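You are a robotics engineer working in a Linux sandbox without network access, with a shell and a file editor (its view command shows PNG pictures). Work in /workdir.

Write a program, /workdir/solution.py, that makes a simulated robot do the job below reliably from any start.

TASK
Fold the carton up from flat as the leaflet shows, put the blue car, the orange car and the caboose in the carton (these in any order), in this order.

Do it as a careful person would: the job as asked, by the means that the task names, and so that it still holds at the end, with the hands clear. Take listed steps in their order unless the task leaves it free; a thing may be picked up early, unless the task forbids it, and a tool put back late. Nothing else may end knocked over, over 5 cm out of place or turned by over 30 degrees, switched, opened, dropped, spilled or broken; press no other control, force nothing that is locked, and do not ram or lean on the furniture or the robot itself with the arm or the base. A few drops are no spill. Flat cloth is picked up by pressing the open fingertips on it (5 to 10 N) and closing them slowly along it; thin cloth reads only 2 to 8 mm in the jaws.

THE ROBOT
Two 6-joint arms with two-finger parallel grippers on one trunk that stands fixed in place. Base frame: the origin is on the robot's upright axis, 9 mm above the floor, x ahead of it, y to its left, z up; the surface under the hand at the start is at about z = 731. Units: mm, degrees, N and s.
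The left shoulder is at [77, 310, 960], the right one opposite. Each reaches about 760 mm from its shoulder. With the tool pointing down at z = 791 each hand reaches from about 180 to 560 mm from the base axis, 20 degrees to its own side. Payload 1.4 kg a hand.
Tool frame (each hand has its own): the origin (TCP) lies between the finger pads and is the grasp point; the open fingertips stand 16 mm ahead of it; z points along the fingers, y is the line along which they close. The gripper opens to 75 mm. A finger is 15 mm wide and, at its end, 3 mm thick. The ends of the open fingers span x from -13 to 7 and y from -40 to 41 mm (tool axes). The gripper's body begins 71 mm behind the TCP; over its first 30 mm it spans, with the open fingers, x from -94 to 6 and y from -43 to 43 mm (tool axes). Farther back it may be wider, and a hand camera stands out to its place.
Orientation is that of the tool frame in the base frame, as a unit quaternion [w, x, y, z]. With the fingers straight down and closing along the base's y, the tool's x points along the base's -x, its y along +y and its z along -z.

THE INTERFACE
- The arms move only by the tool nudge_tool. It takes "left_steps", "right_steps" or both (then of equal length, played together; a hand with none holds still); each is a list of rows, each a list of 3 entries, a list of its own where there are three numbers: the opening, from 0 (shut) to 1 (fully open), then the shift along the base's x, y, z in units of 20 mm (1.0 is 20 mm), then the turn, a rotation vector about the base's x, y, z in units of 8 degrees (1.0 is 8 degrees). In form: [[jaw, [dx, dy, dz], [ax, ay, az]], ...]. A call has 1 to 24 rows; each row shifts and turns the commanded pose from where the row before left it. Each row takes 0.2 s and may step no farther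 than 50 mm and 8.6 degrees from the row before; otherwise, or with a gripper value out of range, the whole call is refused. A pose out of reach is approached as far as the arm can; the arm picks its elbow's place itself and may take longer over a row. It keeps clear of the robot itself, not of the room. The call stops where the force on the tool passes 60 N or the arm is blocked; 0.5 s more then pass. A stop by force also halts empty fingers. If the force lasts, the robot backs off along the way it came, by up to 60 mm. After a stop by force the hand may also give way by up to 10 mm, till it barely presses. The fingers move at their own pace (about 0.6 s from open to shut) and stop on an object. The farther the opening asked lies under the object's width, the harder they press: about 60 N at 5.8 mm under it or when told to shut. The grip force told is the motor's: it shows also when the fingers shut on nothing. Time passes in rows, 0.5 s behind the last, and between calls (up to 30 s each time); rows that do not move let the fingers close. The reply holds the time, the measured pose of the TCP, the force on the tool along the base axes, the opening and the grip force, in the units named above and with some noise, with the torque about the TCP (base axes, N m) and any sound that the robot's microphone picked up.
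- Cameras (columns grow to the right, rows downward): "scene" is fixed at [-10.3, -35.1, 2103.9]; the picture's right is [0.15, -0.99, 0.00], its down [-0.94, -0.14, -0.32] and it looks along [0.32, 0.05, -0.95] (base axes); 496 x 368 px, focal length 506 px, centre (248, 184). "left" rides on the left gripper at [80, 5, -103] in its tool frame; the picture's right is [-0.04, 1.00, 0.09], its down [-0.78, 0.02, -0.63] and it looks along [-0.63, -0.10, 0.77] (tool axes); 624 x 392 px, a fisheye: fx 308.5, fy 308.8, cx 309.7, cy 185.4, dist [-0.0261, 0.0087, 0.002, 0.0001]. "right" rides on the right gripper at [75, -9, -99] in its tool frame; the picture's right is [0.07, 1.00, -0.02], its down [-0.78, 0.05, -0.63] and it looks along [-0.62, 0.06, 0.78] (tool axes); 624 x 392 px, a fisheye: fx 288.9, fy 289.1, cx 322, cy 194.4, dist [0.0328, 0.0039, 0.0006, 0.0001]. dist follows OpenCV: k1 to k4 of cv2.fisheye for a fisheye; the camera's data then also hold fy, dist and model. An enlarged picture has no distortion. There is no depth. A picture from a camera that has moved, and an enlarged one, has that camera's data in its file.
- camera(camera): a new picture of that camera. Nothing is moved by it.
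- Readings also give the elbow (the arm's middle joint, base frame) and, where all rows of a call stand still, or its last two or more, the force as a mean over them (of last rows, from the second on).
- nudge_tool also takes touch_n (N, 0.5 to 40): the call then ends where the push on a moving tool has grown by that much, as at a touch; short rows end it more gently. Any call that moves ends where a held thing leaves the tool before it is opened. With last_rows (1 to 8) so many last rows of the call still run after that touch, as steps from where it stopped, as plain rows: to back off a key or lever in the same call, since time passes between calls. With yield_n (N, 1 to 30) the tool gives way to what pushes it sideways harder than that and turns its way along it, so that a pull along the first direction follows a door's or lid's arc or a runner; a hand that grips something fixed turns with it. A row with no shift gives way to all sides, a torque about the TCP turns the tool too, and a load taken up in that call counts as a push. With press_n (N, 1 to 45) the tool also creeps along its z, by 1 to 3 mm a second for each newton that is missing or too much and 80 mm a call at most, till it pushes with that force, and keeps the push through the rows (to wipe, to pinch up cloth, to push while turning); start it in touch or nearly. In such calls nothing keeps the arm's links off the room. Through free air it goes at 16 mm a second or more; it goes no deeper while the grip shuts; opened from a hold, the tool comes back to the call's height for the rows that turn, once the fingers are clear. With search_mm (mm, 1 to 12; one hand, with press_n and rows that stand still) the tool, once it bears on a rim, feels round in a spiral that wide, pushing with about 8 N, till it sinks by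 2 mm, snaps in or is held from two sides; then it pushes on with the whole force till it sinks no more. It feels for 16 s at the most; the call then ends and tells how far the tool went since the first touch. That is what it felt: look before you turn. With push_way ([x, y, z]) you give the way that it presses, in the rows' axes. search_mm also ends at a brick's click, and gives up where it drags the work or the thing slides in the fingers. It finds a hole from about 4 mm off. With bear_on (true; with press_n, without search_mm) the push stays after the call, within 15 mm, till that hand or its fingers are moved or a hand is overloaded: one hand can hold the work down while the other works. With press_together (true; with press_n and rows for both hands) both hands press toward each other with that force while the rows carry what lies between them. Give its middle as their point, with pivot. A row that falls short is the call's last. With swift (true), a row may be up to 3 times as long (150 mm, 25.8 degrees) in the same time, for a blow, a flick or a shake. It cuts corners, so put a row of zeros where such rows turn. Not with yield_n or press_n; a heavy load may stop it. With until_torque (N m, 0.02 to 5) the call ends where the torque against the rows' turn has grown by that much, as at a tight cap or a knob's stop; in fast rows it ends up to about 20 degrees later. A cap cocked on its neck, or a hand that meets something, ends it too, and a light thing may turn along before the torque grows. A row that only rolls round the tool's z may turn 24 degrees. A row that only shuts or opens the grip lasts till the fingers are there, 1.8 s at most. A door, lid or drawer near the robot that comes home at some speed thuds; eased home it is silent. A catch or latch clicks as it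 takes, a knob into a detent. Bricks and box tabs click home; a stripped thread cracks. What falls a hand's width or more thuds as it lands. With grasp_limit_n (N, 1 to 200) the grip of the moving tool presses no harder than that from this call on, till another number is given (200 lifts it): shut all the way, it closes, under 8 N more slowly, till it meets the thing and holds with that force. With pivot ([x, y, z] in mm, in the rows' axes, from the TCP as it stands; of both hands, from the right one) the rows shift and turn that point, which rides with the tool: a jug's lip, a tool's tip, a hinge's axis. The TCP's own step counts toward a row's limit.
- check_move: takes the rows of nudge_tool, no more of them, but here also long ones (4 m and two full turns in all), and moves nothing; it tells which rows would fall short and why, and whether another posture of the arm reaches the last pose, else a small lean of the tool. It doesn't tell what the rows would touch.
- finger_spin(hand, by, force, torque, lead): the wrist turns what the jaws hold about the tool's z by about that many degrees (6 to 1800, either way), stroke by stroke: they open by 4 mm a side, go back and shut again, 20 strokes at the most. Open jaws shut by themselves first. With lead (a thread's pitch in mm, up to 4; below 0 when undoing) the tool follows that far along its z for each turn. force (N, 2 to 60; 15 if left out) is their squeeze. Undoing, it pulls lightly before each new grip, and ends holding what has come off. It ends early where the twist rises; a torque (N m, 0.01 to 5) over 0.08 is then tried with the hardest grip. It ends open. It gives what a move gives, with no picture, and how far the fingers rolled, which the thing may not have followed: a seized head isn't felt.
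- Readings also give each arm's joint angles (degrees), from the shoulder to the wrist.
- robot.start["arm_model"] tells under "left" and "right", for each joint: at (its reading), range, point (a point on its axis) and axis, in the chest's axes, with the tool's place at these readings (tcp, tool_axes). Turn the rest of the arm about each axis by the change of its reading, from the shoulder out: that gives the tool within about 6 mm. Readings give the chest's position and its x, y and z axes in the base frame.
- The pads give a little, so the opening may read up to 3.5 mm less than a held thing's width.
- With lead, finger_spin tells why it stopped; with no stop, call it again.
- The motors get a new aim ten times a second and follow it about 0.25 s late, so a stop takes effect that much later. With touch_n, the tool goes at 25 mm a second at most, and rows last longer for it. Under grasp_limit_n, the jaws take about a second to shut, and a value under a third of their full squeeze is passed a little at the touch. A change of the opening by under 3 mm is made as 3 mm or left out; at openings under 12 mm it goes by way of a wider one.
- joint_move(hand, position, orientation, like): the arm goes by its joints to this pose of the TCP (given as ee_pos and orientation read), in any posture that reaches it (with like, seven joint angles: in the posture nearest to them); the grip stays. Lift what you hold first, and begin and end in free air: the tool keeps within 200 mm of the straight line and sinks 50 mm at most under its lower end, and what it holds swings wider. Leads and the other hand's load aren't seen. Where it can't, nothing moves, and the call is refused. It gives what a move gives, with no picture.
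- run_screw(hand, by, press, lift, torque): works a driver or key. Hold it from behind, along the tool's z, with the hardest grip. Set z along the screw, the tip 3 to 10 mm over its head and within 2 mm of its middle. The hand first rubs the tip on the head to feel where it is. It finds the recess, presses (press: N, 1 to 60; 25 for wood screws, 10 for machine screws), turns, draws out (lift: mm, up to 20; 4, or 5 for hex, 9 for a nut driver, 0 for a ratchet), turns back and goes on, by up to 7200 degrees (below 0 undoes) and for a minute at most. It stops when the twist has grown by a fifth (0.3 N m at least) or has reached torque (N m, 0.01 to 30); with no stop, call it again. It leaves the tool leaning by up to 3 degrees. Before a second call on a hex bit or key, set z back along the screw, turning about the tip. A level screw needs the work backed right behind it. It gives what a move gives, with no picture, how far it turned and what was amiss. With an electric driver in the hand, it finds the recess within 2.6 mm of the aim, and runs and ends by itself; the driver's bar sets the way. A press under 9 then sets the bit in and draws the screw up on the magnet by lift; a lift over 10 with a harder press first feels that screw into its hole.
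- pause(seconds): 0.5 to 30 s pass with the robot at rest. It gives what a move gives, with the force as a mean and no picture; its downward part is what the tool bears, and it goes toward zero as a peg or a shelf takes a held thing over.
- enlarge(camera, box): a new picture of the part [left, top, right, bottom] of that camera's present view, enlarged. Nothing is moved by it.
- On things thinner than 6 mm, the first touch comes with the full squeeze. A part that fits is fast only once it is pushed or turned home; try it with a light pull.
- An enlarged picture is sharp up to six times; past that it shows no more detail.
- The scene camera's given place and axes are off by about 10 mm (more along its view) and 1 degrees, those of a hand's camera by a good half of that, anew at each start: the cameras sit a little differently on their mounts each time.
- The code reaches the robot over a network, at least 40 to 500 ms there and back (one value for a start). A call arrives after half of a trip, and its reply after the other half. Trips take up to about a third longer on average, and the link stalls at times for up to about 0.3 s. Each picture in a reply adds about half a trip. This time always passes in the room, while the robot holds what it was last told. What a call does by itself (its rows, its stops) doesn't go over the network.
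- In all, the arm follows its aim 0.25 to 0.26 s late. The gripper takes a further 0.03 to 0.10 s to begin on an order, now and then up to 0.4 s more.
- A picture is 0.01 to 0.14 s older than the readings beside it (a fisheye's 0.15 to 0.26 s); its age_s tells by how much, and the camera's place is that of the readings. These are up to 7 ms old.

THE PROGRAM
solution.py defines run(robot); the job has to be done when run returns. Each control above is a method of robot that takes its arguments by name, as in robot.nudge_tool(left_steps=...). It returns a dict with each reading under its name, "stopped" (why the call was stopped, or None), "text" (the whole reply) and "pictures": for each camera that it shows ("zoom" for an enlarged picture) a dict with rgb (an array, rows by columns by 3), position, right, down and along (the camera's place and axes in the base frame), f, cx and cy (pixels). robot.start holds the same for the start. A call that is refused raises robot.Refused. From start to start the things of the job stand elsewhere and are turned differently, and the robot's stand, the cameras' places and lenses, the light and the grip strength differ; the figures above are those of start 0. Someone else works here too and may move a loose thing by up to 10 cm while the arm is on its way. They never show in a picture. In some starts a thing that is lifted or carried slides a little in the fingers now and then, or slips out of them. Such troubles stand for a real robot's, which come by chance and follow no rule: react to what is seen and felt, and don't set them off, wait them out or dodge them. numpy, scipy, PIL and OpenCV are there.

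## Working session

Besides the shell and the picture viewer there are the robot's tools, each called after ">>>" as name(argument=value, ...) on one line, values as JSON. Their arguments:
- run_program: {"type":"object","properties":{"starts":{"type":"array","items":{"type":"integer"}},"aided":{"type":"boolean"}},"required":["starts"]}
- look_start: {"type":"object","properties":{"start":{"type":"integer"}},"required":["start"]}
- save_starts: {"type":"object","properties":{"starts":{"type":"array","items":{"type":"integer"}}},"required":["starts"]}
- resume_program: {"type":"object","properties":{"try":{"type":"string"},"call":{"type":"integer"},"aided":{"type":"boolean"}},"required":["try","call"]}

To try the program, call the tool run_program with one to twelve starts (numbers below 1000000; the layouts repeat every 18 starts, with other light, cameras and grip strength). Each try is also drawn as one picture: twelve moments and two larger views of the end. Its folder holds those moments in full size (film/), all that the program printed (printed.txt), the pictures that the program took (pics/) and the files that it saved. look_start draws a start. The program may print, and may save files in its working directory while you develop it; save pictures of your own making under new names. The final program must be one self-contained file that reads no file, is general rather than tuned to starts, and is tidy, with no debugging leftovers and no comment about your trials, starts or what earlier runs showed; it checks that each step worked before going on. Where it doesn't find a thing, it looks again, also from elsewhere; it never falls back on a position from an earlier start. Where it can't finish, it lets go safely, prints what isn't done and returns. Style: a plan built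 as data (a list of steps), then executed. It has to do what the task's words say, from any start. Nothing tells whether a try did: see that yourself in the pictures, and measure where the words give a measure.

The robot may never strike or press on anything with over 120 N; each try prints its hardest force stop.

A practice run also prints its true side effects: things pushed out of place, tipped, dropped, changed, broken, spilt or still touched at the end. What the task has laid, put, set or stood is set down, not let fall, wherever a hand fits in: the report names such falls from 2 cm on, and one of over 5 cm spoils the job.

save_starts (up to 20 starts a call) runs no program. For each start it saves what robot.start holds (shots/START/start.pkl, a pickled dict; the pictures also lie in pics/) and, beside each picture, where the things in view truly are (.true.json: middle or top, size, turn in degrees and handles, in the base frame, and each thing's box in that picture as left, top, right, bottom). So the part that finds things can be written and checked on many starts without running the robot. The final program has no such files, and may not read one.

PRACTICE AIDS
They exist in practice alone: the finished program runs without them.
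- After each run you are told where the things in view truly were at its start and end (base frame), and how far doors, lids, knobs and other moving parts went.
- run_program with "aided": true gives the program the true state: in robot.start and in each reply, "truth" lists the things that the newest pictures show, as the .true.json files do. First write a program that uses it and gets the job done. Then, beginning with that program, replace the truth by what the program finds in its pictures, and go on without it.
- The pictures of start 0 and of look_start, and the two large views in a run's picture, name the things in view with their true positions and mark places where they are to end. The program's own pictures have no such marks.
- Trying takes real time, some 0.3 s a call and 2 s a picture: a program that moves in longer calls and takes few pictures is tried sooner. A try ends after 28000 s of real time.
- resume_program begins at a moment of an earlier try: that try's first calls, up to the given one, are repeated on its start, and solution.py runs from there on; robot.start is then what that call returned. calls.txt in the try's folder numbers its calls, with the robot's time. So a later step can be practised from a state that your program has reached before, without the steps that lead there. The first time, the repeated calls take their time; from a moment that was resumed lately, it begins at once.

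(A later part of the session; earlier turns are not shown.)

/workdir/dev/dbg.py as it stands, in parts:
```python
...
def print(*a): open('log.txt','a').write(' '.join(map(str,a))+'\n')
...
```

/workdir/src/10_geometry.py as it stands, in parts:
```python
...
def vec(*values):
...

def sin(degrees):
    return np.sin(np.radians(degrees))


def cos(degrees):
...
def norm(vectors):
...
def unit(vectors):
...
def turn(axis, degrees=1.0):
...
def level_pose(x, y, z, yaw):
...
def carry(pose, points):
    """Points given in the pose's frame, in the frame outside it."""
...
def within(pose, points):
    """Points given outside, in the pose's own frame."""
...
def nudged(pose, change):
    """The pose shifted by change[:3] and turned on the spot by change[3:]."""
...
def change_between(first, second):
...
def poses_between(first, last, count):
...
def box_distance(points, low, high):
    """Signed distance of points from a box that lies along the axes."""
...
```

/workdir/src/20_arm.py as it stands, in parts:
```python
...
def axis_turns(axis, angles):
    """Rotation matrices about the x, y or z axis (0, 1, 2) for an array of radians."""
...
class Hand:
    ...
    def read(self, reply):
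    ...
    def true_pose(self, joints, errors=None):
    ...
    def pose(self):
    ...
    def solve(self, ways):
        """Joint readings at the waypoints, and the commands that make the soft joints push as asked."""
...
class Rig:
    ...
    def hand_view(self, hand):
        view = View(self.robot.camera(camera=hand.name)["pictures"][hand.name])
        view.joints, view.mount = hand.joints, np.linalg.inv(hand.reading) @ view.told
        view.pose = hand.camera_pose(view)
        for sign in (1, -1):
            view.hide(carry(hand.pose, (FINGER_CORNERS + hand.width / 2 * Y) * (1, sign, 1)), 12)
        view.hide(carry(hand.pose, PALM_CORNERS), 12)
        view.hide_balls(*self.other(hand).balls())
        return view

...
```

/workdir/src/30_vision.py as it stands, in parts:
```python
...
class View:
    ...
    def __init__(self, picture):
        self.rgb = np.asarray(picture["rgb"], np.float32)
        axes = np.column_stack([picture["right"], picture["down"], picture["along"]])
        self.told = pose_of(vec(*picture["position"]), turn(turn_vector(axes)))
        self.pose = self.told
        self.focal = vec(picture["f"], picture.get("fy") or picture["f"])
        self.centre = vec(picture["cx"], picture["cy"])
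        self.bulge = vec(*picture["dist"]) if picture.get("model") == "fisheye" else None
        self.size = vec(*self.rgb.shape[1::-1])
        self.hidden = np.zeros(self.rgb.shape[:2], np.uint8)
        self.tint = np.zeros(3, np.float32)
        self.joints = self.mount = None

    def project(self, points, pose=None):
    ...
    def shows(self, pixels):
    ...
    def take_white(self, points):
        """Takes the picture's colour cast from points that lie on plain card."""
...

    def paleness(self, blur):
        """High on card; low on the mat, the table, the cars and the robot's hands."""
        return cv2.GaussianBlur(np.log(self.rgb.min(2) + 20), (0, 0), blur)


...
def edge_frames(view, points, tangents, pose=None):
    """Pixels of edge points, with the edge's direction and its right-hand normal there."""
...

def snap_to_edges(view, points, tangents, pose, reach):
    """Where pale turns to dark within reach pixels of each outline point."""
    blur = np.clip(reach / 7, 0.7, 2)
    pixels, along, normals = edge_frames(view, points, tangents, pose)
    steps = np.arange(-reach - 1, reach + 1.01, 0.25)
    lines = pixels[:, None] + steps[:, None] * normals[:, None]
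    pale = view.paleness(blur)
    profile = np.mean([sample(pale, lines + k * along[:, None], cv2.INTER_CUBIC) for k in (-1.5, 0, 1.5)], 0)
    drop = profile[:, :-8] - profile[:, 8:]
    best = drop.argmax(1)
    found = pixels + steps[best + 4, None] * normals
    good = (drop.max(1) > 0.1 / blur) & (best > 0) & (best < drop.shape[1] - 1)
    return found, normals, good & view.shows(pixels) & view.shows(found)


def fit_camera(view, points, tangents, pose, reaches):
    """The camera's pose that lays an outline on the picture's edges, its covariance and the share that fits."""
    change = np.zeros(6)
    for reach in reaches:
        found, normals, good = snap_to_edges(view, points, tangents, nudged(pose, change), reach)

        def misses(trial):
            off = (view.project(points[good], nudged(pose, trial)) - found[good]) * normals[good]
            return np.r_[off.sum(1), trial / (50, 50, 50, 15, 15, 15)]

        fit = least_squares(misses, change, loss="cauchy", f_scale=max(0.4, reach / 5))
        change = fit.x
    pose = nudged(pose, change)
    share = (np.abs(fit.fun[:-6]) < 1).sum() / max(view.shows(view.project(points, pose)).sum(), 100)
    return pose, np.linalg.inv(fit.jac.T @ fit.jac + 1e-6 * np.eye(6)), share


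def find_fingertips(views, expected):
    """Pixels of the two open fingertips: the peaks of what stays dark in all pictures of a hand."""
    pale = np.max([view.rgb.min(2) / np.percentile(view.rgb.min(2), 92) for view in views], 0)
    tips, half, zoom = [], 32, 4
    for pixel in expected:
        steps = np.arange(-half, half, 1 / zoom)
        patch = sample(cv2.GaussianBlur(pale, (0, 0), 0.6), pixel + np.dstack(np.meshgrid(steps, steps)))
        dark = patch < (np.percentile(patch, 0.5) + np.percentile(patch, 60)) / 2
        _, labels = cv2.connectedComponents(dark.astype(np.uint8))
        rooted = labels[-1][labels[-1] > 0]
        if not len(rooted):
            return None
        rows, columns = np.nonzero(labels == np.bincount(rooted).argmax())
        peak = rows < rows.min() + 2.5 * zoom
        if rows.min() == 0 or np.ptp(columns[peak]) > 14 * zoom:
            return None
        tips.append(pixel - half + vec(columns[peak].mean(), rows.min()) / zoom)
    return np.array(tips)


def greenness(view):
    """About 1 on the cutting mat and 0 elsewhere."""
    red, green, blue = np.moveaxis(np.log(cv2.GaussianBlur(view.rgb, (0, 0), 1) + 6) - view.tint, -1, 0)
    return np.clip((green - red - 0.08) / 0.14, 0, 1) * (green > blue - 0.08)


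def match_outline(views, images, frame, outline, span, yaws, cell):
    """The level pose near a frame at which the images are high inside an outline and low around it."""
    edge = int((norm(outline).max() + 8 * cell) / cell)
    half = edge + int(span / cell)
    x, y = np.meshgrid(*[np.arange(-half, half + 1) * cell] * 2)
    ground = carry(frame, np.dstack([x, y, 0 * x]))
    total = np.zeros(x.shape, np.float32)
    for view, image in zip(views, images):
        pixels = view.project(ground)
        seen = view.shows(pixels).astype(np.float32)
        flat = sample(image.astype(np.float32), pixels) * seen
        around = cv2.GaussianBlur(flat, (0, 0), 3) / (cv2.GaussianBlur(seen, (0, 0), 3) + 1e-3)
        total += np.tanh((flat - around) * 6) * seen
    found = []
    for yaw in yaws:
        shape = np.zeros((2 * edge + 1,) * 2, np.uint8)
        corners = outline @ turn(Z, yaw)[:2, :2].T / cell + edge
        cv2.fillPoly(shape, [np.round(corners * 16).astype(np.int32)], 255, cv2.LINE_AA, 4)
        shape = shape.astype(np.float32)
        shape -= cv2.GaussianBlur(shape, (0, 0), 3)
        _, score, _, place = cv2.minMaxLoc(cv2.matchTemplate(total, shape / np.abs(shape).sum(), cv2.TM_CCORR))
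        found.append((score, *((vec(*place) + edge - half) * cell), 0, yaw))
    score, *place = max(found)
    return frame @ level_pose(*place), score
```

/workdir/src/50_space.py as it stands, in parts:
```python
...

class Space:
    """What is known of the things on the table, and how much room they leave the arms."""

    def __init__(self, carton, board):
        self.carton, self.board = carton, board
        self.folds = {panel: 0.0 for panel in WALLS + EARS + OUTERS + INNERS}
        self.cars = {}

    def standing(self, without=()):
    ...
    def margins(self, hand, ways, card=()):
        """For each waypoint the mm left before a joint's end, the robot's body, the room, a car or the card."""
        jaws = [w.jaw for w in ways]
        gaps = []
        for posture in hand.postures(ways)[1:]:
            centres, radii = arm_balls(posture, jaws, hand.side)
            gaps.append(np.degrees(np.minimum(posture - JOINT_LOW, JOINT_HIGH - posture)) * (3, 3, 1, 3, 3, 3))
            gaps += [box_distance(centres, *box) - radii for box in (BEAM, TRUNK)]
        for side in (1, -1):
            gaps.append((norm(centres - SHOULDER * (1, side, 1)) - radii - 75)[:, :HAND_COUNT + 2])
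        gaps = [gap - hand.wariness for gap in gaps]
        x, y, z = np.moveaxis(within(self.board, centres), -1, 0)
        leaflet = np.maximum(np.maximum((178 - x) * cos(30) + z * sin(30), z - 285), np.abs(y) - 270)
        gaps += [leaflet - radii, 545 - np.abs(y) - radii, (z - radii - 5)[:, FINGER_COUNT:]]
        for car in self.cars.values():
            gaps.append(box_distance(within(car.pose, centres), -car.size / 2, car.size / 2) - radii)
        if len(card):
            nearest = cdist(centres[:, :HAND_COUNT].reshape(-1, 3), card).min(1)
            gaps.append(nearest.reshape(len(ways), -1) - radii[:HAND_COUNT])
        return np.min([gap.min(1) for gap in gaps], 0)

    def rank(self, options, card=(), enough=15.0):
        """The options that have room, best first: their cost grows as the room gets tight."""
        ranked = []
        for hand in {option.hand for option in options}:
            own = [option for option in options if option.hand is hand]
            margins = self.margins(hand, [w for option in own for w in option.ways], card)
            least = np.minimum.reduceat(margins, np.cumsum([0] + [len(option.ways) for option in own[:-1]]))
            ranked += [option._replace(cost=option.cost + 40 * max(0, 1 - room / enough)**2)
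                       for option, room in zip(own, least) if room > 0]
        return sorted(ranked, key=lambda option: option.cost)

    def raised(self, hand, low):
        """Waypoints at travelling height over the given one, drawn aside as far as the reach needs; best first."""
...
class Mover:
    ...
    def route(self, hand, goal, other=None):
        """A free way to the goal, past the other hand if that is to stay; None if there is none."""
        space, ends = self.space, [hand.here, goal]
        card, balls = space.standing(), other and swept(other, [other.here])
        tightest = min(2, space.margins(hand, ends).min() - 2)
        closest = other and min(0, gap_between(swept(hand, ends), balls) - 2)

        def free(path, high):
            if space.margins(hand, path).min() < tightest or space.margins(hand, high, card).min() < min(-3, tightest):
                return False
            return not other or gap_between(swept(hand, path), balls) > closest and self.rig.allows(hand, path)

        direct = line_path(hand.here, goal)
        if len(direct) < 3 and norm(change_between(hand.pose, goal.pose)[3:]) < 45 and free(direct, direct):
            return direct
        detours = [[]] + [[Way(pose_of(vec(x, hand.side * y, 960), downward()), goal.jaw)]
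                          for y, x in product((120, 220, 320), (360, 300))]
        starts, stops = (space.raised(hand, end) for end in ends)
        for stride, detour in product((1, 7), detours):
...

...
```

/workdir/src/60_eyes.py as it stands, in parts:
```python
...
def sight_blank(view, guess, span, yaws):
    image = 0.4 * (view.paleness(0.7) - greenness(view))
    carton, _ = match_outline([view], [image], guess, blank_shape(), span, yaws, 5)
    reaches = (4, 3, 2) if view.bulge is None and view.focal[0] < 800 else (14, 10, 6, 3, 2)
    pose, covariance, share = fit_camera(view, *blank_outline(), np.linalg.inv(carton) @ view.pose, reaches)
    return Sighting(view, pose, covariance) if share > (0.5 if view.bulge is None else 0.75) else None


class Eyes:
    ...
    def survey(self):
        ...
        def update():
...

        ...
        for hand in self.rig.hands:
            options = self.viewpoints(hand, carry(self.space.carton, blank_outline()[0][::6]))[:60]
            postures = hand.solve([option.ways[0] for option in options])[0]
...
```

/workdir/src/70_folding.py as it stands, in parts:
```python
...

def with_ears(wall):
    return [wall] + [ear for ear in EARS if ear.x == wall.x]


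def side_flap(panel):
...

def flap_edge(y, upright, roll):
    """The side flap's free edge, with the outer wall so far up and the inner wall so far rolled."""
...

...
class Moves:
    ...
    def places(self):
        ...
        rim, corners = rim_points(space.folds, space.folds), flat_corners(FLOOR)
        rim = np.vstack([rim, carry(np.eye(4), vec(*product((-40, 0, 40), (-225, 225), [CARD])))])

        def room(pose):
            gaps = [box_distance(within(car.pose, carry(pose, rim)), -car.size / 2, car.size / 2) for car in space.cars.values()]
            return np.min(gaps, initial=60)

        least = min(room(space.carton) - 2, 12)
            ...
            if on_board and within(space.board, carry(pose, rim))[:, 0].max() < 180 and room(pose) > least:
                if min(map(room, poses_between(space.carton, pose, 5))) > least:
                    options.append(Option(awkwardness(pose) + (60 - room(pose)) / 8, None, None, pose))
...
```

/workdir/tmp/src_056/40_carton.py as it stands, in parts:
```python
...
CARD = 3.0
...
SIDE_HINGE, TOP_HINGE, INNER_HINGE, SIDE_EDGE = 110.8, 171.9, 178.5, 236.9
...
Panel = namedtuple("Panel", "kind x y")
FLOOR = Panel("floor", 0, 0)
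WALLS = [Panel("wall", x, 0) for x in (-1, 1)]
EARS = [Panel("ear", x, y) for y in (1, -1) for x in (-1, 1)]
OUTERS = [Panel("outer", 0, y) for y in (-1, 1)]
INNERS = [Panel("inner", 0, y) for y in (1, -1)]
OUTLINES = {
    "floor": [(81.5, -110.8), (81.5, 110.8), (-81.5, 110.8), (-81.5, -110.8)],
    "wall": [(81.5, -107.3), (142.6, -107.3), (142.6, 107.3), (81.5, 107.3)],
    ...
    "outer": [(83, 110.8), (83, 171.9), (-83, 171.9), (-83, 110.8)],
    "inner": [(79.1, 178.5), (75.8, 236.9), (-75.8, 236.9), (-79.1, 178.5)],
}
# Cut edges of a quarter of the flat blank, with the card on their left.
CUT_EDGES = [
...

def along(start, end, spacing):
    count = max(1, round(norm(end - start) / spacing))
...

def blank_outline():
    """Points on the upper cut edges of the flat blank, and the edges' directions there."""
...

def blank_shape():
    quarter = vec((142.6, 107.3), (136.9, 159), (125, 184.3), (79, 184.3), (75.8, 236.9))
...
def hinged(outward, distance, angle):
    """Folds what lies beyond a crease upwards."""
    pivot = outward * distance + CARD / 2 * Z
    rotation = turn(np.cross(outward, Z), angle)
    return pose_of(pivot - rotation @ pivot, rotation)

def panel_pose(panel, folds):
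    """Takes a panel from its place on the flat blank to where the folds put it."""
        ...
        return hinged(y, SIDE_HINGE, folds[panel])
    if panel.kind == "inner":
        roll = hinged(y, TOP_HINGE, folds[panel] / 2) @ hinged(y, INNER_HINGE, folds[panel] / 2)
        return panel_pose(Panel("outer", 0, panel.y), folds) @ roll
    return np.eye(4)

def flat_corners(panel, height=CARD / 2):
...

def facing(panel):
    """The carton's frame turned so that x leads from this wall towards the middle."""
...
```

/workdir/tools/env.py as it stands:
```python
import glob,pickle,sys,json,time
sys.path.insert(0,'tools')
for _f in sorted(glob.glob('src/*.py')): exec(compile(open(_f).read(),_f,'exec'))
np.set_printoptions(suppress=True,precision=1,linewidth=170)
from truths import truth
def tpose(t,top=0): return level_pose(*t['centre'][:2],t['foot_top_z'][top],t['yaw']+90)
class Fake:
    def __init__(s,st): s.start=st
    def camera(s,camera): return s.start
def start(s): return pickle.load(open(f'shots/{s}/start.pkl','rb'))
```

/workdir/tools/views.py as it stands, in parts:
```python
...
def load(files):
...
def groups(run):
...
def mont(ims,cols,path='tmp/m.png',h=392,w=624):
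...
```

View /workdir/tmp/m.png

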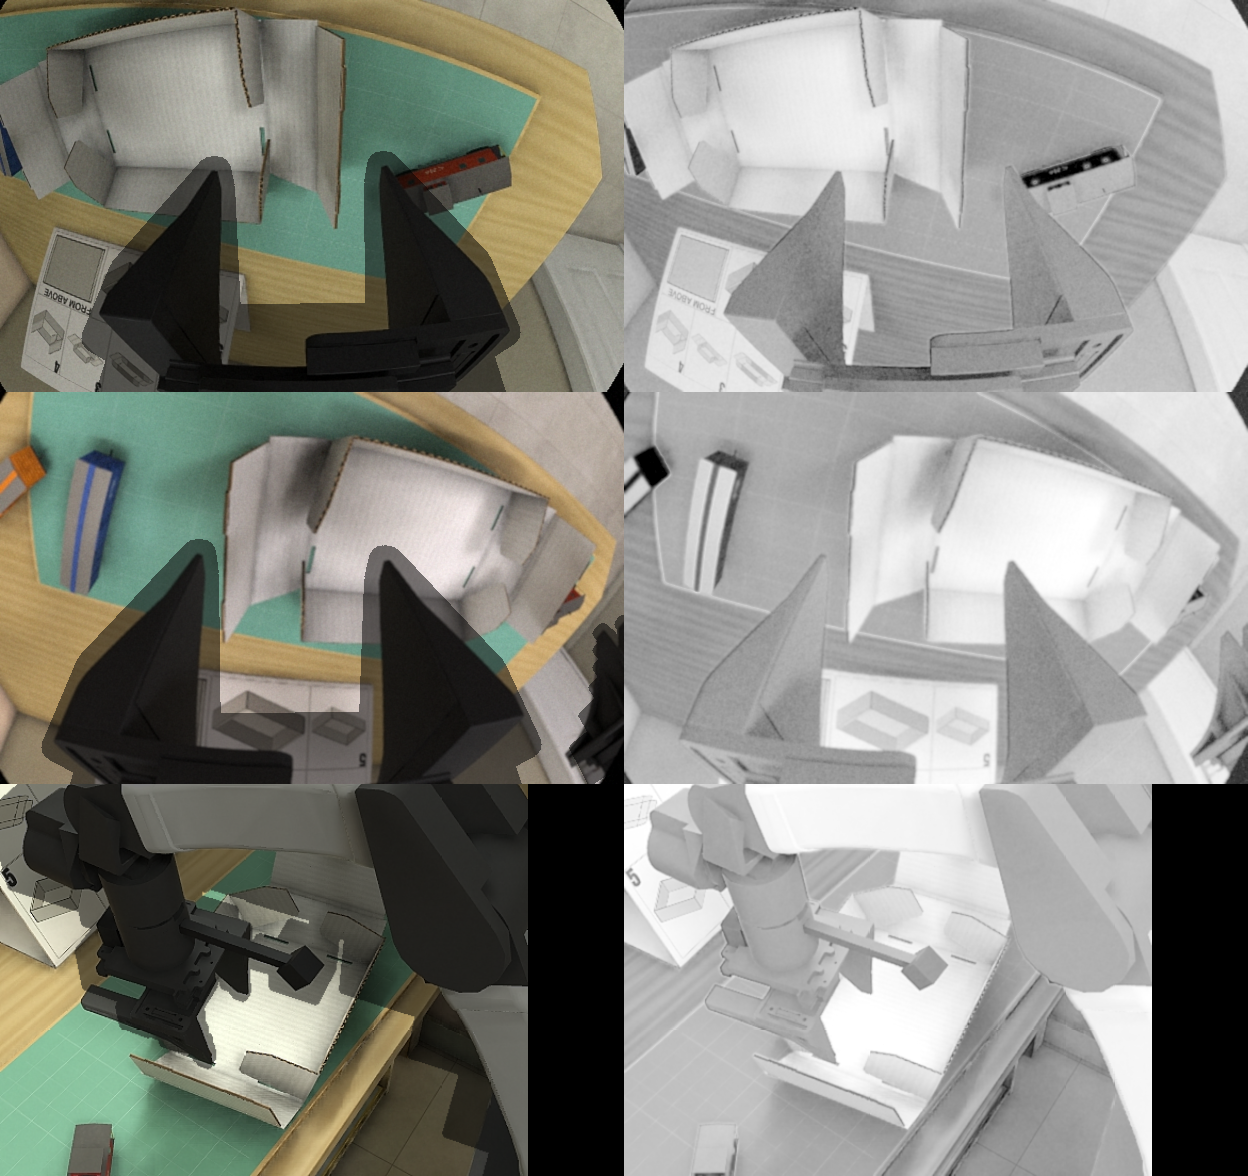

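```bash
cd /workdir && cp -r src tmp/src_060 && python3 - <<'EOF'
p='src/40_carton.py'; s=open(p).read()
s=s.replace('''INNERS = [Panel("inner", 0, y) for y in (1, -1)]
''','''INNERS = [Panel("inner", 0, y) for y in (1, -1)]
PANELS = [FLOOR] + WALLS + EARS + OUTERS + INNERS + [Panel("top", 0, y) for y in (1, -1)]
''')
s=s.replace('''    "inner": [(79.1, 178.5)''','''    "top": [(79.4, 171.9), (79.1, 178.5), (-79.1, 178.5), (-79.4, 171.9)],
    "inner": [(79.1, 178.5)''')
i=s.index('# Cut edges of a quarter'); j=s.index('def along(')
s=s[:i]+'''CREASE, SLIT, CUT, SLOT = range(4)
# The edges of the panels on a quarter of the flat blank, with the card on their left.
EDGES = {
    "floor": [(SLOT, (28, 106.7), (58, 106.7)), (SLOT, (58, 101.9), (28, 101.9))],
    "wall": [(CUT, (142.6, 0), (142.6, 105)), (CREASE, (140, 107.3), (84, 107.3)), (CREASE, (81.5, 107), (81.5, 0))],
    "ear": [(CUT, (140.1, 112), (137.1, 156)), (CUT, (135.5, 162), (126.4, 181)), (CUT, (122, 184.3), (91, 184.3)),
            (SLIT, (85, 178), (85, 112))],
    "outer": [(SLIT, (83, 114), (83, 170)), (CREASE, (83, 171.9), (0, 171.9)), (CREASE, (0, 110.8), (83, 110.8))],
    "top": [(CREASE, (0, 171.9), (79, 171.9)), (CREASE, (79, 178.5), (0, 178.5))],
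    "inner": [(CUT, (79.1, 180), (75.9, 234)), (CUT, (74, 236.9), (61, 236.9)), (CUT, (55, 240), (31, 240)),
              (CUT, (24, 236.9), (0, 236.9))],
}


'''+s[j:]
i=s.index('def blank_outline'); j=s.index('def blank_shape')
s=s[:i]+'''def rim_table():
    """Points along the edges of both faces of each panel (face 1 is the inside), as they lie on the flat blank."""
    rows = []
    for number, panel in enumerate(PANELS):
        mirrors = [[sign] if sign else [1, -1] for sign in (panel.x, panel.y, 0)]
        for (kind, *ends), x, y, face in product(EDGES[panel.kind], *mirrors):
            start, end = (vec(*corner, CARD * (face > 0)) * (x, y, 1) for corner in ends)
            rows += [(number, kind, face, point, unit(end - start) * x * y * face) for point in along(start, end, 6)]
    return np.rec.array(rows, [("panel", int), ("kind", int), ("face", int), ("point", float, 3), ("tangent", float, 3)])


RIMS = rim_table()
BLANK_RIMS = RIMS[(RIMS.kind >= CUT) & (RIMS.face > 0)]


'''+s[j:]
s=s.replace('''    rotation = turn(np.cross(outward, Z), angle)
''','''    rotation = axis_turns(int(outward[0] != 0), np.radians(angle) * (outward[1] - outward[0]))
''')
s=s.replace('''    if panel.kind == "inner":
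        roll = hinged(y, TOP_HINGE, folds[panel] / 2) @ hinged(y, INNER_HINGE, folds[panel] / 2)
        return panel_pose(Panel("outer", 0, panel.y), folds) @ roll
''','''    if panel.kind == "top":
        return panel_pose(Panel("outer", 0, panel.y), folds) @ hinged(y, TOP_HINGE, folds[Panel("inner", 0, panel.y)] / 2)
    if panel.kind == "inner":
        return panel_pose(Panel("top", 0, panel.y), folds) @ hinged(y, INNER_HINGE, folds[panel] / 2)
''')
open(p,'w').write(s)

p='src/30_vision.py'; s=open(p).read()
s=s.replace('''        self.joints = self.mount = None
''','''        self.hand = self.joints = self.mount = None
''')
s=s.replace('''    def paleness(self, blur):
        """High on card; low on the mat, the table, the cars and the robot's hands."""
        return cv2.GaussianBlur(np.log(self.rgb.min(2) + 20), (0, 0), blur)
''','''    def paleness(self):
        """High on well-lit card; low on the mat, the table, the cars and the robot's hands."""
        return np.log(self.rgb.min(2) + 20)

    def whiteness(self):
        """Like paleness, but also for card in the shade; it needs the colour cast."""
        colours = np.log(blurred(self.rgb, 0.6) + 12) - self.tint
        return colours.min(2) - 1.5 * np.ptp(colours, axis=2)


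def blurred(image, sigma):
    return cv2.GaussianBlur(image, (0, 0), sigma)
''')
s=s.replace("def snap_to_edges(view, points, tangents, pose, reach):","def snap_to_edges(view, image, points, tangents, pose, reach):")
s=s.replace("    pale = view.paleness(blur)\n","    pale = blurred(image, blur)\n")
s=s.replace("snap_to_edges(view, points, tangents, nudged(pose, change), reach)","snap_to_edges(view, view.paleness(), points, tangents, nudged(pose, change), reach)")
s=s.replace("cv2.GaussianBlur(pale, (0, 0), 0.6)","blurred(pale, 0.6)").replace("cv2.GaussianBlur(view.rgb, (0, 0), 1)","blurred(view.rgb, 1)")
s=s.replace("cv2.GaussianBlur(flat, (0, 0), 3) / (cv2.GaussianBlur(seen, (0, 0), 3) + 1e-3)","blurred(flat, 3) / (blurred(seen, 3) + 1e-3)").replace("cv2.GaussianBlur(shape, (0, 0), 3)","blurred(shape, 3)")
open(p,'w').write(s)

p='src/60_eyes.py'; s=open(p).read()
s=s.replace("view.paleness(0.7)","blurred(view.paleness(), 0.7)").replace("*blank_outline(),","BLANK_RIMS.point, BLANK_RIMS.tangent,").replace("blank_outline()[0][::6]","BLANK_RIMS.point[::5]")
open(p,'w').write(s)
p='src/20_arm.py'; s=open(p).read()
s=s.replace("view.joints, view.mount = hand.joints,","view.hand, view.joints, view.mount = hand, hand.joints,")
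open(p,'w').write(s)
EOF
cat > src/45_tracking.py <<'EOF'
# ---------------------------------------------------------------- following the carton in pictures

FLAT_BOUNDS = np.array([(flat_corners(panel).min(0), flat_corners(panel).max(0)) for panel in PANELS])[:, :, None, :2]
FOLD_RANGES = {"wall": range(0, 97, 3), "ear": range(-12, 112, 4), "outer": range(0, 94, 6), "inner": range(0, 181, 6)}


def panel_poses(folds):
    return np.array([panel_pose(panel, folds) for panel in PANELS])


def folded(rims, poses):
    """The places, directions and face normals of rim points on the folded carton."""
    rotations, shifts = poses[rims.panel, :3, :3], poses[rims.panel, :3, 3]
    points, tangents = (np.einsum("nij,nj->ni", rotations, vectors) for vectors in (rims.point, rims.tangent))
    return points + shifts, tangents, rotations[..., 2] * rims.face[:, None]


def first_card(eye, targets, poses, own):
    """How far along each line from the eye to a target (which is at 1) it meets a panel other than its own."""
    eyes, ends = ((points - poses[:, None, :3, 3]) @ poses[:, :3, :3] for points in (eye, targets))
    shares = (CARD / 2 - eyes[..., 2]) / (ends[..., 2] - eyes[..., 2] + 1e-9)
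    spots = (eyes + shares[..., None] * (ends - eyes))[..., :2]
    hits = ((spots > FLAT_BOUNDS[:, 0] - 1) & (spots < FLAT_BOUNDS[:, 1] + 1)).all(-1) & (shares > 0)
    hits[own, np.arange(len(own))] = False
    return np.where(hits, shares, np.inf).min(0)


def showing_rims(eye, poses):
    """The rim points that an eye in the carton's frame sees as an edge from card to something darker."""
    points, tangents, normals = folded(RIMS, poses)
    sight = unit(eye - points)
    turned = (sight * normals).sum(1) > 0.15
    rims, points, tangents, normals, sight = (values[turned] for values in (RIMS, points, tangents, normals, sight))
    aside = np.cross(tangents, sight)
    in_view = first_card(eye, points - unit(aside) + 4 * sight, poses, rims.panel) > 1
    bare = np.isinf(first_card(eye, points + 5 * unit(aside), poses, rims.panel))
    flutes = (rims.kind > CREASE) & ((sight * np.cross(tangents, normals)).sum(1) > 0.35)
    return rims[in_view & (bare | flutes | (rims.kind == SLOT)) & (norm(aside) > 0.4)]


class Edges:
    """A picture's edges from card to something darker, sorted by the way they face."""

    def __init__(self, view):
        self.view, self.image = view, view.whiteness()
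        slopes = [cv2.Sobel(blurred(self.image, 0.7), -1, *order) / -8 for order in ((1, 0), (0, 1))]
        crests = cv2.Canny(*[np.int16(1000 * slope) for slope in slopes], 45, 90, L2gradient=True) > 0
        heading = np.arctan2(slopes[1], slopes[0])
        self.distances = np.array([
            cv2.distanceTransform(np.uint8(~(crests & (np.cos(heading - k * np.pi / 4) > 0.78))), cv2.DIST_L2, 3)
            for k in range(8)])
        self.open = view.shows(np.dstack(np.meshgrid(*map(np.arange, view.size))))

    def nearness(self, points, normals, sigma):
        """1 where a point falls on an edge that faces its way, 0 far from one, NaN where it is hidden."""
        column, row = np.moveaxis(np.clip(self.view.project(points).round(), 0, self.view.size - 1).astype(int), -1, 0)
        heading = np.round(np.arctan2(normals[..., 1], normals[..., 0]) * 4 / np.pi).astype(int) % 8
        return np.where(self.open[row, column], np.exp(-(self.distances[heading, row, column] / sigma)**2 / 2), np.nan)

    def expected(self, carton, poses):
        """The rims that should show, their places in the carton's frame, and the way they face in the picture."""
        rims = showing_rims(within(carton, self.view.pose[:3, 3]), poses)
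        points, tangents, _ = folded(rims, poses)
        return rims, points, edge_frames(self.view, points, tangents, np.linalg.inv(carton) @ self.view.pose)[2]

    def fits(self, carton, poses, sigma):
        _, points, normals = self.expected(carton, poses)
        return self.nearness(carry(carton, points), normals, sigma)

    def search(self, carton, poses, span, swing, step):
        """The best place of the carton within span mm and swing degrees, and the evidence for it."""
        _, points, normals = self.expected(carton, poses)
        offsets, thin = np.arange(-span, span + 1, step), 1 + step // 4
        shifts, found = vec(*product(offsets, offsets, [0])), []
        for yaw in np.arange(-swing, swing + 0.1, step / 2):
            places = carry(carton, points[::thin] @ turn(Z, yaw).T + shifts[:, None])
            scores = thin * evidence(self.nearness(places, normals[::thin], 1.5 + step / 2)) - norm(shifts) / 20
            found.append((scores.max(), *shifts[scores.argmax()], yaw))
        score, *place = max(found)
        return score, carton @ level_pose(*place)


def evidence(nearness):
    return np.nansum(nearness - 0.35, -1)


class Match:
    """Lays the folded carton on a set of pictures; each hand may be a little off where it is thought to be."""

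    def __init__(self, views, carton, folds):
        for view in views:
            view.take_white(carry(carton, vec(*product(range(-70, 71, 10), range(-90, 91, 10), [CARD]))))
        self.pictures = list(map(Edges, views))
        self.carton, self.folds = carton, dict(folds)
        self.tools = [view.hand.true_pose(view.joints) for view in views]
        self.mounts = [np.linalg.inv(tool) @ view.pose for tool, view in zip(self.tools, views)]
        self.set_slips(np.zeros((len(views), 6)))

    def set_slips(self, slips):
        self.slips = slips
        for picture, tool, mount, slip in zip(self.pictures, self.tools, self.mounts, slips):
            picture.view.pose = nudged(tool, slip) @ mount

    @property
    def share(self):
        """The share of the edges that should show and do."""
        fits = np.concatenate([picture.fits(self.carton, panel_poses(self.folds), 2) for picture in self.pictures])
        return np.nansum(fits) / max(np.isfinite(fits).sum(), 40)

    def place(self, wide):
        poses = panel_poses(self.folds)
        self.set_slips(0 * self.slips)
        if wide:
            self.carton = max((picture.search(self.carton, poses, 128, 40, 8) for picture in self.pictures), key=first_of)[1]
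        places = [picture.search(self.carton, poses, 21, 6, 3)[1] for picture in self.pictures]
        self.carton = nudged(places[0], np.mean([change_between(places[0], place) for place in places], 0))
        self.set_slips(np.array([change_between(tool, self.carton @ np.linalg.inv(place) @ tool)
                                 for tool, place in zip(self.tools, places)]))

    def scan(self, *panels):
        """Tries all angles of these creases."""
        def score(angles):
            poses = panel_poses({**self.folds, **dict(zip(panels, angles))})
            surprise = norm(np.subtract(angles, [self.folds[panel] for panel in panels]))
            return sum(evidence(picture.fits(self.carton, poses, 3)) for picture in self.pictures) - min(surprise / 5, 3)

        choices = [[self.folds[panel] for panel in panels], *product(*[FOLD_RANGES[panel.kind] for panel in panels])]
        self.folds.update(zip(panels, max(choices, key=score)))

    def refine(self, reaches, leeway):
        """Fits the carton's place, its folds (known to about leeway degrees) and the hands' slips to the edges."""
        start, angles = self.carton, vec(*self.folds.values())
        spread = np.r_[20, 20, 10, [leeway] * len(angles), np.tile((4, 4, 3, 0.7, 0.7, 0.7), len(self.pictures))]
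        values = np.r_[np.zeros(3 + len(angles)), self.slips.ravel()]

        def adopt(trial):
            self.carton = start @ level_pose(*trial[:2], 0, trial[2])
            self.folds = dict(zip(self.folds, angles + trial[3:3 + len(angles)]))
            self.set_slips(trial[3 + len(angles):].reshape(-1, 6))
            return self.carton @ panel_poses(self.folds)

        def misses(trial):
            poses = adopt(trial)
            off = np.concatenate([((view.project(folded(rims, poses)[0]) - found) * normals).sum(1)
                                  for view, rims, found, normals in pairs])
            return np.r_[np.sign(off) * np.sqrt(np.log1p((off / tolerance)**2)) * tolerance / 1.5, trial / spread]

        for reach in reaches:
            pairs, tolerance, poses = [], max(0.7, reach / 4), adopt(values)
            for picture in self.pictures:
                view, rims = picture.view, picture.expected(self.carton, panel_poses(self.folds))[0]
                found, normals, good = snap_to_edges(view, picture.image, *folded(rims, poses)[:2], view.pose, reach)
                pairs.append((view, rims[good], found[good], normals[good]))
            values = least_squares(misses, values, max_nfev=6).x
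        adopt(values)

    def measure(self, wide):
        self.place(wide)
        self.refine((6,), 5)
        for panels in [[panel] for panel in WALLS + EARS] + [side_flap(outer) for outer in OUTERS]:
            self.scan(*panels)
        self.refine((6, 3, 2), 10)


EOF
python3 - <<'EOF'
p='/workdir/src/70_folding.py'; s=open(p).read()
i=s.index('def with_ears'); j=s.index('def flap_edge'); blk=s[i:j]; s=s[:i]+s[j:]; open(p,'w').write(s)
p='/workdir/src/40_carton.py'; s=open(p).read(); s=s.replace('def facing(panel):',blk+'def facing(panel):'); open(p,'w').write(s)
p='/workdir/src/10_geometry.py'; s=open(p).read(); s=s.replace('def sin(degrees):','def first_of(pair):\n    return pair[0]\n\n\ndef sin(degrees):'); open(p,'w').write(s)
EOF
cat >> tools/views.py <<'EOF'
def draw(m):
    out=[]
    for p in m.pictures:
        im=np.ascontiguousarray(p.view.rgb*(1-.4*p.view.hidden[...,None])).astype(np.uint8); poses=panel_poses(m.folds)
        rims,pts,n=p.expected(m.carton,poses); f=p.fits(m.carton,poses,2)
        for u,q in zip(p.view.project(carry(m.carton,pts)),f):
            if np.isfinite(q): cv2.circle(im,tuple(np.round(u*16).astype(int).tolist()),20,(0,80,255) if q>.5 else (255,0,0),-1,cv2.LINE_AA,4)
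        out.append(im)
    return out
def I(v): return ' '.join('%d'%round(x) for x in v)
EOF
cat > tmp/b.py <<'EOF'
exec(open('tools/views.py').read())
for run in sys.argv[1:]:
  for g in groups('runs/'+run):
    if len(g)<2: continue
    rig,space,views,true,tf,d=load(g); t=time.time()
    m=Match(views[:2],space.carton,space.folds); m.measure(False)
    print(d['n'],'sh%.2f'%m.share,change_between(true,m.carton)[[0,1,5]],'| true',I(tf.values()),'| err',I(m.folds[p]-tf[p] for p in tf),'|',I(m.slips[:,:3].ravel()),'%.0fs'%(time.time()-t),flush=True)
EOF
export OMP_NUM_THREADS=1; python3 tmp/b.py 058_start8 058_start2
```

```text
104 sh0.95 [-1.1 -0.3 -0. ] | true 75 0 -8 0 -8 0 0 0 0 0 | err 0 0 0 0 0 0 0 -1 2 1 | 0 -1 1 0 1 -1 4s
154 sh0.96 [-0.   1.2  0.5] | true 74 73 -8 -1 -8 -1 0 0 0 0 | err 0 1 -4 0 0 -1 0 0 1 1 | 0 0 1 0 0 -1 4s
177 sh0.96 [-0.  -0.5  0.3] | true 65 73 85 -1 -8 -1 0 0 0 0 | err 0 1 0 0 1 0 -1 0 1 2 | 1 0 0 -1 0 -2 4s
202 sh0.94 [-0.1  1.   0.3] | true 59 73 85 -1 80 -1 0 0 0 0 | err 0 1 -7 0 0 -1 0 0 1 0 | 0 0 1 0 0 -2 4s
223 sh0.95 [0.1 1.3 0.4] | true 59 60 85 -1 80 81 0 0 0 0 | err 0 1 0 1 1 0 1 -1 2 -1 | 0 0 0 0 0 -1 4s
242 sh0.92 [-1.4 -0.7  0.1] | true 76 60 85 -1 80 80 0 0 0 0 | err 2 0 1 0 1 0 1 0 1 -1 | -1 0 0 1 0 0 4s
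267 sh0.79 [ 1. -0.  0.] | true 76 59 85 80 80 80 0 0 0 0 | err -4 -2 0 -2 8 4 0 0 0 0 | 0 0 0 0 0 0 4s
298 sh0.95 [-0.5 -2.4  0.2] | true 76 59 85 79 80 80 0 31 40 0 | err 0 -1 0 0 1 1 0 3 -3 0 | 1 0 1 -1 0 0 4s
317 sh0.85 [-0.4 -1.4  0.7] | true 76 59 85 79 80 80 1 31 40 0 | err 0 -1 0 0 1 -1 1 0 5 0 | 1 0 1 -1 0 0 4s
347 sh0.94 [-0.4 -1.3  0.2] | true 76 60 85 79 80 80 31 30 40 39 | err 0 -2 0 -1 0 0 3 2 -2 -3 | 1 0 1 -1 0 0 4s
393 sh0.84 [ 0.2 -2.8 -0.6] | true 87 90 90 90 80 86 28 90 179 39 | err 1 -1 10 10 0 1 3 -2 8 -1 | 1 0 2 -2 0 0 4s
438 sh0.73 [ 2.  -1.3  0.1] | true 89 90 90 90 90 90 90 90 179 179 | err 0 1 -89 -5 -4 -14 -1 -3 7 3 | 3 2 0 -3 -2 1 4s
176 sh0.97 [7.1 3.8 1.6] | true 11 0 0 0 0 0 0 0 0 0 | err -1 1 0 0 0 0 0 0 1 1 | 5 4 -2 -5 -4 1 4s
214 sh0.97 [9.7 5.7 1.9] | true 11 1 0 0 0 0 0 0 0 0 | err 0 0 0 1 0 0 -1 0 1 2 | 6 4 -1 -6 -4 -1 4s
251 sh0.97 [8.2 5.1 1.1] | true 21 1 0 0 0 0 0 0 0 0 | err 0 0 0 1 1 0 -1 0 1 2 | 6 4 -1 -6 -4 -1 4s
277 sh0.96 [6.9 4.7 1.3] | true 76 1 -6 0 -6 0 0 0 0 0 | err 0 0 2 1 0 0 -1 0 0 2 | 5 4 -1 -5 -4 1 4s
295 sh0.89 [11.5  3.3  2. ] | true 76 0 -6 0 -6 0 1 0 0 0 | err -1 0 0 0 -5 1 0 0 0 1 | 7 2 -1 -7 -2 1 4s
336 sh0.92 [9.7 2.9 1.4] | true 76 0 -6 0 -6 1 0 0 0 0 | err -1 1 0 0 0 1 0 0 0 1 | 5 2 -1 -5 -2 2 4s
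```

```bash
cd /workdir && head -126 runs/058_start2/calls.txt | awk '{printf "%s ", substr($0,1,0) $3 $4; }' | cut -c1-100; sed -n 1,6p runs/058_start2/calls.txt | cut -c1-150; head -126 runs/058_start2/calls.txt | grep -o "check_move\|nudge_tool\|camera\|enlarge" | cut -c1-2 | tr '\n' ' '; ls runs/058_start2/pics | grep png | head -24 | tr '\n' ' '; cat runs/058_start2/pics/$(ls runs/058_start2/pics | grep 'left.json' | sed -n 3p) | cut -c1-600; python3 - <<'EOF'
import pickle,numpy as np
np.set_printoptions(suppress=True,precision=1,linewidth=170)
for f in('058_start2/state_126','058_start8/state_104'):
    for h in pickle.load(open(f'/workdir/runs/{f}.pkl','rb'))['hands']: print(h[0])
EOF
```

```text
scamera scamera scamera scheck_move snudge_tool snudge_tool scamera scheck_move snudge_tool snudge_t
1 0.1 s camera
2 0.6 s camera
3 1.0 s camera
4 2.1 s check_move
5 6.2 s nudge_tool
6 7.4 s nudge_tool
ca ca ca ch nu nu ca ch nu nu ca ch nu nu ca ch nu nu ca ch nu nu ca ch nu nu nu ca ch nu ch nu ch nu ch nu nu ca ch nu ch nu ch nu ch nu nu ca ch nu ch nu ch nu ch nu nu ca ch nu ch nu ch nu ch nu nu ca ch nu ch nu ch nu ch nu nu ca ch nu ch nu ch nu ch nu nu ca ch nu ch nu ch nu ch nu nu ca ch nu ch nu ch nu ch nu nu ca ch nu ch nu ch nu ch nu nu ca ch nu ch nu nu ca ca en 000_left.png 000_right.png 000_scene.png 001_left.png 002_right.png 003_scene.png 008_left.png 013_left.png 018_left.png 023_left.png 027_left.png 034_left.png 046_right.png 057_right.png 068_right.png 080_right.png 091_right.png 102_right.png 113_right.png 125_right.png 136_right.png 143_left.png 144_right.png 145_zoom.png {"position": [265.1, 130.8, 1023.0], "right": [-0.7853, 0.4239, -0.4512], "down": [0.1931, 0.8602, 0.472], "along": [0.5881, 0.2835, -0.7574], "f": 290.7, "cx": 316.0, "cy": 187.2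, "fy": 290.9, "dist": [0.0337, -0.0073, 0.0012, 0.0001], "model": "fisheye", "age_s": 0.221}
[ 0.   0.7  0.6  1.2  1.8 -0.7 -5.9 -1.5 10.3 -0.6 -0.5  0.2 -0.   0.   0.  -0.2 -0.5  0.1  2.2]
[0. 0. 0. 0. 0. 0. 0. 0. 0. 0. 0. 0. 0. 0. 0. 0. 0. 0. 2.]
[-0.9  0.   0.5 -2.  -0.8 -1.4 -2.6 -2.4  2.2 -0.4  0.4  0.4 -5.5 -0.3 -0.3  0.4 -0.2  0.1  2.6]
[-0.3  0.8  0.5  1.5  1.  -1.5 -0.9 -3.2  7.7 -0.9 -0.7 -0.2  5.5  0.3  0.3 -0.3  0.3 -0.1  2.2]
```

```bash
cd /workdir && python3 - <<'EOF'
p='src/50_space.py'; s=open(p).read()
s=s.replace('''        """For each waypoint the mm left before a joint's end, the robot's body, the room, a car or the card."""''','''        """The mm left before a joint's end, the robot's body, the room, each car and the card, at each waypoint."""''')
s=s.replace("        return np.min([gap.min(1) for gap in gaps], 0)","        return np.array([gap.min(1) for gap in gaps])")
s=s.replace("for w in option.ways], card)\n","for w in option.ways], card).min(0)\n")
s=s.replace('''        tightest = min(2, space.margins(hand, ends).min() - 2)
''','''        tightest = np.minimum(2, space.margins(hand, ends).min(1) - 2)
''')
s=s.replace('''            if space.margins(hand, path).min() < tightest or space.margins(hand, high, card).min() < min(-3, tightest):
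''','''            if (space.margins(hand, path).min(1) < tightest).any() or len(card) and space.margins(hand, high, card)[-1].min() < -3:
''')
s=s.replace("starts, stops = (space.raised(hand, end) for end in ends)","starts, stops = (space.raised(hand, end) or [end] for end in ends)")
open(p,'w').write(s)
p='src/70_folding.py'; s=open(p).read()
s=s.replace('''            gaps = [box_distance(within(car.pose, carry(pose, rim)), -car.size / 2, car.size / 2) for car in space.cars.values()]
            return np.min(gaps, initial=60)
''','''            return np.min([beside(car, carry(pose, rim)) for car in space.cars.values()], initial=60)
''')
s=s.replace("np.vstack([rim, carry(np.eye(4), vec(*product((-40, 0, 40), (-225, 225), [CARD])))])","np.vstack([rim, *product((-40, 0, 40), (-225, -200, 200, 225), [CARD])])")
s=s.replace("poses_between(space.carton, pose, 5))) > least","poses_between(space.carton, pose, 7))) > least")
open(p,'w').write(s)
p='src/50_space.py'; s=open(p).read()
s=s.replace('''class Space:''','''def beside(car, points):
    """How far points lie outside a car, as seen from above."""
    return box_distance(within(car.pose, points)[..., :2], -car.size[:2] / 2, car.size[:2] / 2)


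class Space:''')
open(p,'w').write(s)
EOF
cat > tmp/c.py <<'EOF'
exec(open('tools/views.py').read())
for run in sys.argv[1:]:
  o=[]
  for g in groups('runs/'+run):
    if len(g)>1: continue
    rig,space,views,true,tf,d=load(g); t=time.time()
    m=Match(views,space.carton,space.folds); m.place(False); m.refine((6,3,2),3)
    tip=views[0].hand.pose[:3,3]
    e=within(m.carton,tip+m.slips[0][:3])-within(true,tip)
    n=np.isfinite(m.pictures[0].fits(m.carton,panel_poses(m.folds),2)).sum()
    o.append('%d:%.2f/%d[%s]'%(d['n'],m.share,n,I(e)))
  print(run,' '.join(o),flush=True)
EOF
export OMP_NUM_THREADS=1; python3 tmp/c.py 058_start8 057_start10 055_start0 056_start15 051_start0
```

```text
058_start8 61:0.73/95[0 -6 0] 72:0.49/81[-8 -19 0] 83:0.82/94[3 0 0] 89:0.53/89[-9 -3 0] 107:0.55/106[-4 3 0] 118:0.56/78[1 1 0] 131:0.55/85[-6 3 0] 139:0.56/77[-6 3 0] 157:0.59/92[-3 -6 0] 164:0.66/113[-3 -3 0] 180:0.78/101[0 0 0] 187:0.70/147[-6 -6 0] 205:0.78/101[0 0 0] 210:0.65/33[-7 -3 0] 228:0.65/79[-3 9 0] 245:0.86/63[-1 -3 2] 252:0.97/45[-5 1 1] 270:0.85/76[-6 -3 0] 278:0.78/126[-3 -3 0] 303:0.73/82[-3 9 0] 320:0.64/105[-6 3 0] 328:0.71/116[-6 2 0] 350:0.76/90[-6 -3 0] 358:0.75/108[2 -3 0] 368:0.63/122[-3 1 0] 396:0.47/91[-3 0 0] 403:0.43/88[-6 0 0]
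057_start10 44:0.49/97[-12 3 0] 54:0.48/92[-13 0 1] 64:0.75/116[-1 -6 0] 72:0.42/123[-21 9 0] 87:0.57/109[-6 6 0] 101:0.73/71[0 3 0] 109:0.42/76[11 8 0] 121:0.48/119[-26 -17 0] 128:0.57/98[5 -1 0] 143:0.54/48[-6 -6 0] 150:0.71/80[-7 3 0] 166:0.77/122[0 -3 0] 171:0.63/117[-6 -3 0] 186:0.57/71[-9 6 0] 193:0.79/69[-2 1 0] 205:0.93/123[-5 5 2] 219:0.70/91[-3 6 0] 233:0.82/91[0 1 0] 246:0.84/92[0 5 0] 252:0.39/74[-26 -11 0] 267:0.74/128[-3 -3 0] 274:0.70/119[-3 -3 0] 293:0.51/95[-9 3 0] 300:0.69/151[-7 -3 0] 320:0.87/111[-3 0 0] 326:0.56/120[-6 -3 0]
055_start0 247:0.66/95[-5 0 0] 254:0.70/124[1 -9 0] 263:0.43/130[-2 4 0] 293:0.58/99[-1 3 0] 300:0.62/81[-3 6 0]
056_start15 38:0.94/90[0 0 0] 47:0.79/83[-1 0 0] 56:0.90/127[0 0 0] 63:0.62/118[-3 0 0] 77:0.87/47[0 -3 0] 86:0.86/45[-1 -4 0] 98:0.61/80[0 0 0] 107:0.85/69[-1 2 0] 114:0.82/82[-3 -3 0] 129:0.85/91[3 -3 0] 136:0.69/120[-6 3 0] 150:0.77/71[-5 0 0] 158:0.66/70[-3 -3 0] 173:0.82/150[3 0 0] 180:0.72/81[-3 -3 0] 194:0.94/63[0 3 0] 201:0.67/48[-2 1 0] 215:0.89/104[0 0 0] 222:0.81/119[2 -3 0]
051_start0 186:0.68/122[-6 3 0] 194:0.64/106[-1 15 0] 216:0.70/108[-5 0 0] 223:0.63/121[1 -12 0] 244:0.60/112[-6 3 0] 251:0.58/75[-13 -5 0] 270:0.63/94[0 6 0] 277:0.51/60[-9 1 0]
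```

```bash
cd /workdir && python3 - <<'EOF'
p='src/45_tracking.py'; s=open(p).read()
s=s.replace('''            off = np.concatenate([((view.project(folded(rims, poses)[0]) - found) * normals).sum(1)
                                  for view, rims, found, normals in pairs])
            return np.r_[np.sign(off) * np.sqrt(np.log1p((off / tolerance)**2)) * tolerance / 1.5, trial / spread]
''','''            return np.concatenate([((view.project(folded(rims, poses)[0]) - found) * normals).sum(1)
                                   for view, rims, found, normals in pairs])
''')
s=s.replace("pairs, tolerance, poses = [], max(0.7, reach / 4), adopt(values)","pairs, poses = [], adopt(values)")
s=s.replace("values = least_squares(misses, values, max_nfev=6).x","values = robust_fit(misses, values, spread, max(0.7, reach / 3))")
open(p,'w').write(s)
p='src/30_vision.py'; s=open(p).read()
s=s.replace('''def fit_camera(''','''def robust_fit(misses, values, spread, tolerance):
    """Values, each within about its spread of zero, that make most of the misses (in pixels) small."""
    first = misses(values)
    slopes = np.column_stack([misses(values + 0.01 * axis) - first for axis in np.eye(len(values))]) / 0.01
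    step = np.zeros(len(values))
    for _ in range(6):
        weighted = slopes.T * 0.5 / (1 + ((first + slopes @ step) / tolerance)**2)
        step = -np.linalg.solve(weighted @ slopes + np.diag(spread**-2.0), weighted @ first + values / spread**2)
    return values + step


def fit_camera(''')
open(p,'w').write(s)
EOF
sed -i 's/m.refine((6,3,2),3)/m.refine((10,6,3,2),3)/' tmp/c.py; export OMP_NUM_THREADS=1; time python3 tmp/c.py 058_start8 057_start10 055_start0 056_start15 051_start0
```

```text
058_start8 61:0.97/93[-2 -1 0] 72:0.91/80[-7 -5 -4] 83:0.96/94[2 0 2] 89:0.98/87[-8 4 -4] 107:0.95/109[-5 -2 4] 118:0.92/75[2 3 -4] 131:0.95/82[-5 3 1] 139:0.78/87[-6 -5 4] 157:0.90/90[-2 -5 -2] 164:0.85/113[-1 0 0] 180:0.93/101[2 1 0] 187:0.87/140[-5 -2 -1] 205:0.92/101[1 1 0] 210:0.80/33[-7 -2 0] 228:0.98/79[-4 2 -1] 245:0.88/62[0 -3 2] 252:0.96/44[-5 2 0] 270:0.93/82[-6 -3 1] 278:0.95/124[-3 0 1] 303:0.99/82[-3 5 0] 320:0.95/110[-5 5 0] 328:0.86/118[-7 1 2] 350:0.96/90[-7 -4 2] 358:0.94/109[1 -1 1] 368:0.82/122[-4 -1 1] 396:0.66/100[-3 3 0] 403:0.57/87[-5 5 -1]
057_start10 44:0.93/96[-10 4 -1] 54:0.93/87[-12 4 -3] 64:0.95/113[0 -5 1] 72:0.65/121[-9 5 -2] 87:0.96/109[-4 2 -1] 101:0.76/72[0 2 0] 109:0.74/73[13 -1 -2] 121:0.85/91[-17 -10 0] 128:0.93/99[4 4 -2] 143:0.39/60[-18 -6 1] 150:0.87/83[-4 0 3] 166:0.94/121[1 -4 -1] 171:0.84/118[-7 -3 -1] 186:0.91/72[-8 5 2] 193:0.99/67[-2 -3 1] 205:0.93/122[-5 5 2] 219:0.92/90[-5 4 2] 233:0.91/92[-1 2 0] 246:0.92/89[-1 5 0] 252:0.55/64[-28 -18 -1] 267:0.90/127[-3 -3 -1] 274:0.92/124[-3 -1 2] 293:0.95/102[-8 3 -1] 300:0.87/151[-5 -1 1] 320:0.92/117[-3 2 1] 326:0.86/120[-6 -1 -1]
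055_start0 247:0.82/95[-5 -4 3] 254:0.88/125[-1 -5 4] 263:0.63/125[-7 3 1] 293:0.55/147[-15 4 2] 300:0.88/81[-9 8 1]
056_start15 38:0.97/90[0 -1 1] 47:0.97/83[0 -2 1] 56:0.94/127[0 0 1] 63:0.97/119[-4 0 -1] 77:0.98/46[-1 -2 0] 86:0.98/42[-1 -1 0] 98:0.95/79[1 0 0] 107:0.97/69[-2 1 0] 114:0.96/82[-2 -3 1] 129:0.95/90[2 -3 1] 136:0.86/118[-3 3 -1] 150:0.92/67[-2 -1 -1] 158:0.93/72[-2 -3 1] 173:0.94/151[2 0 1] 180:0.93/79[-2 -4 -1] 194:0.96/63[1 3 0] 201:1.00/46[-1 -2 -1] 215:0.98/104[0 -1 1] 222:0.90/120[0 -2 1]
051_start0 186:0.86/123[-5 4 1] 194:0.78/124[-9 8 5] 216:0.83/111[-5 -2 4] 223:0.91/123[1 -2 5] 244:0.96/116[-4 3 2] 251:0.63/74[-7 -3 -1] 270:0.93/99[1 3 5] 277:0.47/66[-6 1 0]
real	0m12.642s
user	0m12.497s
sys	0m0.228s
```

```bash
cd /workdir && cat > tmp/d.py <<'EOF'
exec(open('tools/views.py').read())
ims=[]
for a in sys.argv[1:]:
    run,n=a.split(':'); rig,space,views,true,tf,d=load(glob.glob('runs/%s*/view_%03d.pkl'%(run,int(n))))
    m=Match(views,space.carton,space.folds); m.place(False); m.refine((10,6,3,2),3); ims+=draw(m); print(a,I(space.folds.values()),'|',I(tf.values()))
mont(ims,2)
EOF
python3 tmp/d.py 058_start8:396 058_start8:403 058_start8:139 057_start10:143 057_start10:252 057_start10:121
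```

```text
058_start8:396 87 90 90 90 80 86 28 90 179 39 | 87 90 90 90 80 86 28 90 179 39
058_start8:403 87 90 90 90 80 86 28 90 179 39 | 87 90 90 90 80 86 28 90 179 39
058_start8:139 75 24 -8 0 -8 0 0 0 0 0 | 74 26 -8 0 -8 0 0 0 0 0
057_start10:143 76 76 -10 -7 -10 -7 0 0 0 0 | 76 76 -10 -7 -10 -7 0 0 0 0
057_start10:252 60 60 85 82 -6 82 0 0 0 0 | 61 60 85 82 -6 82 0 0 0 0
057_start10:121 76 24 -10 0 -10 0 0 0 0 0 | 76 24 -10 0 -10 0 0 0 0 0
```

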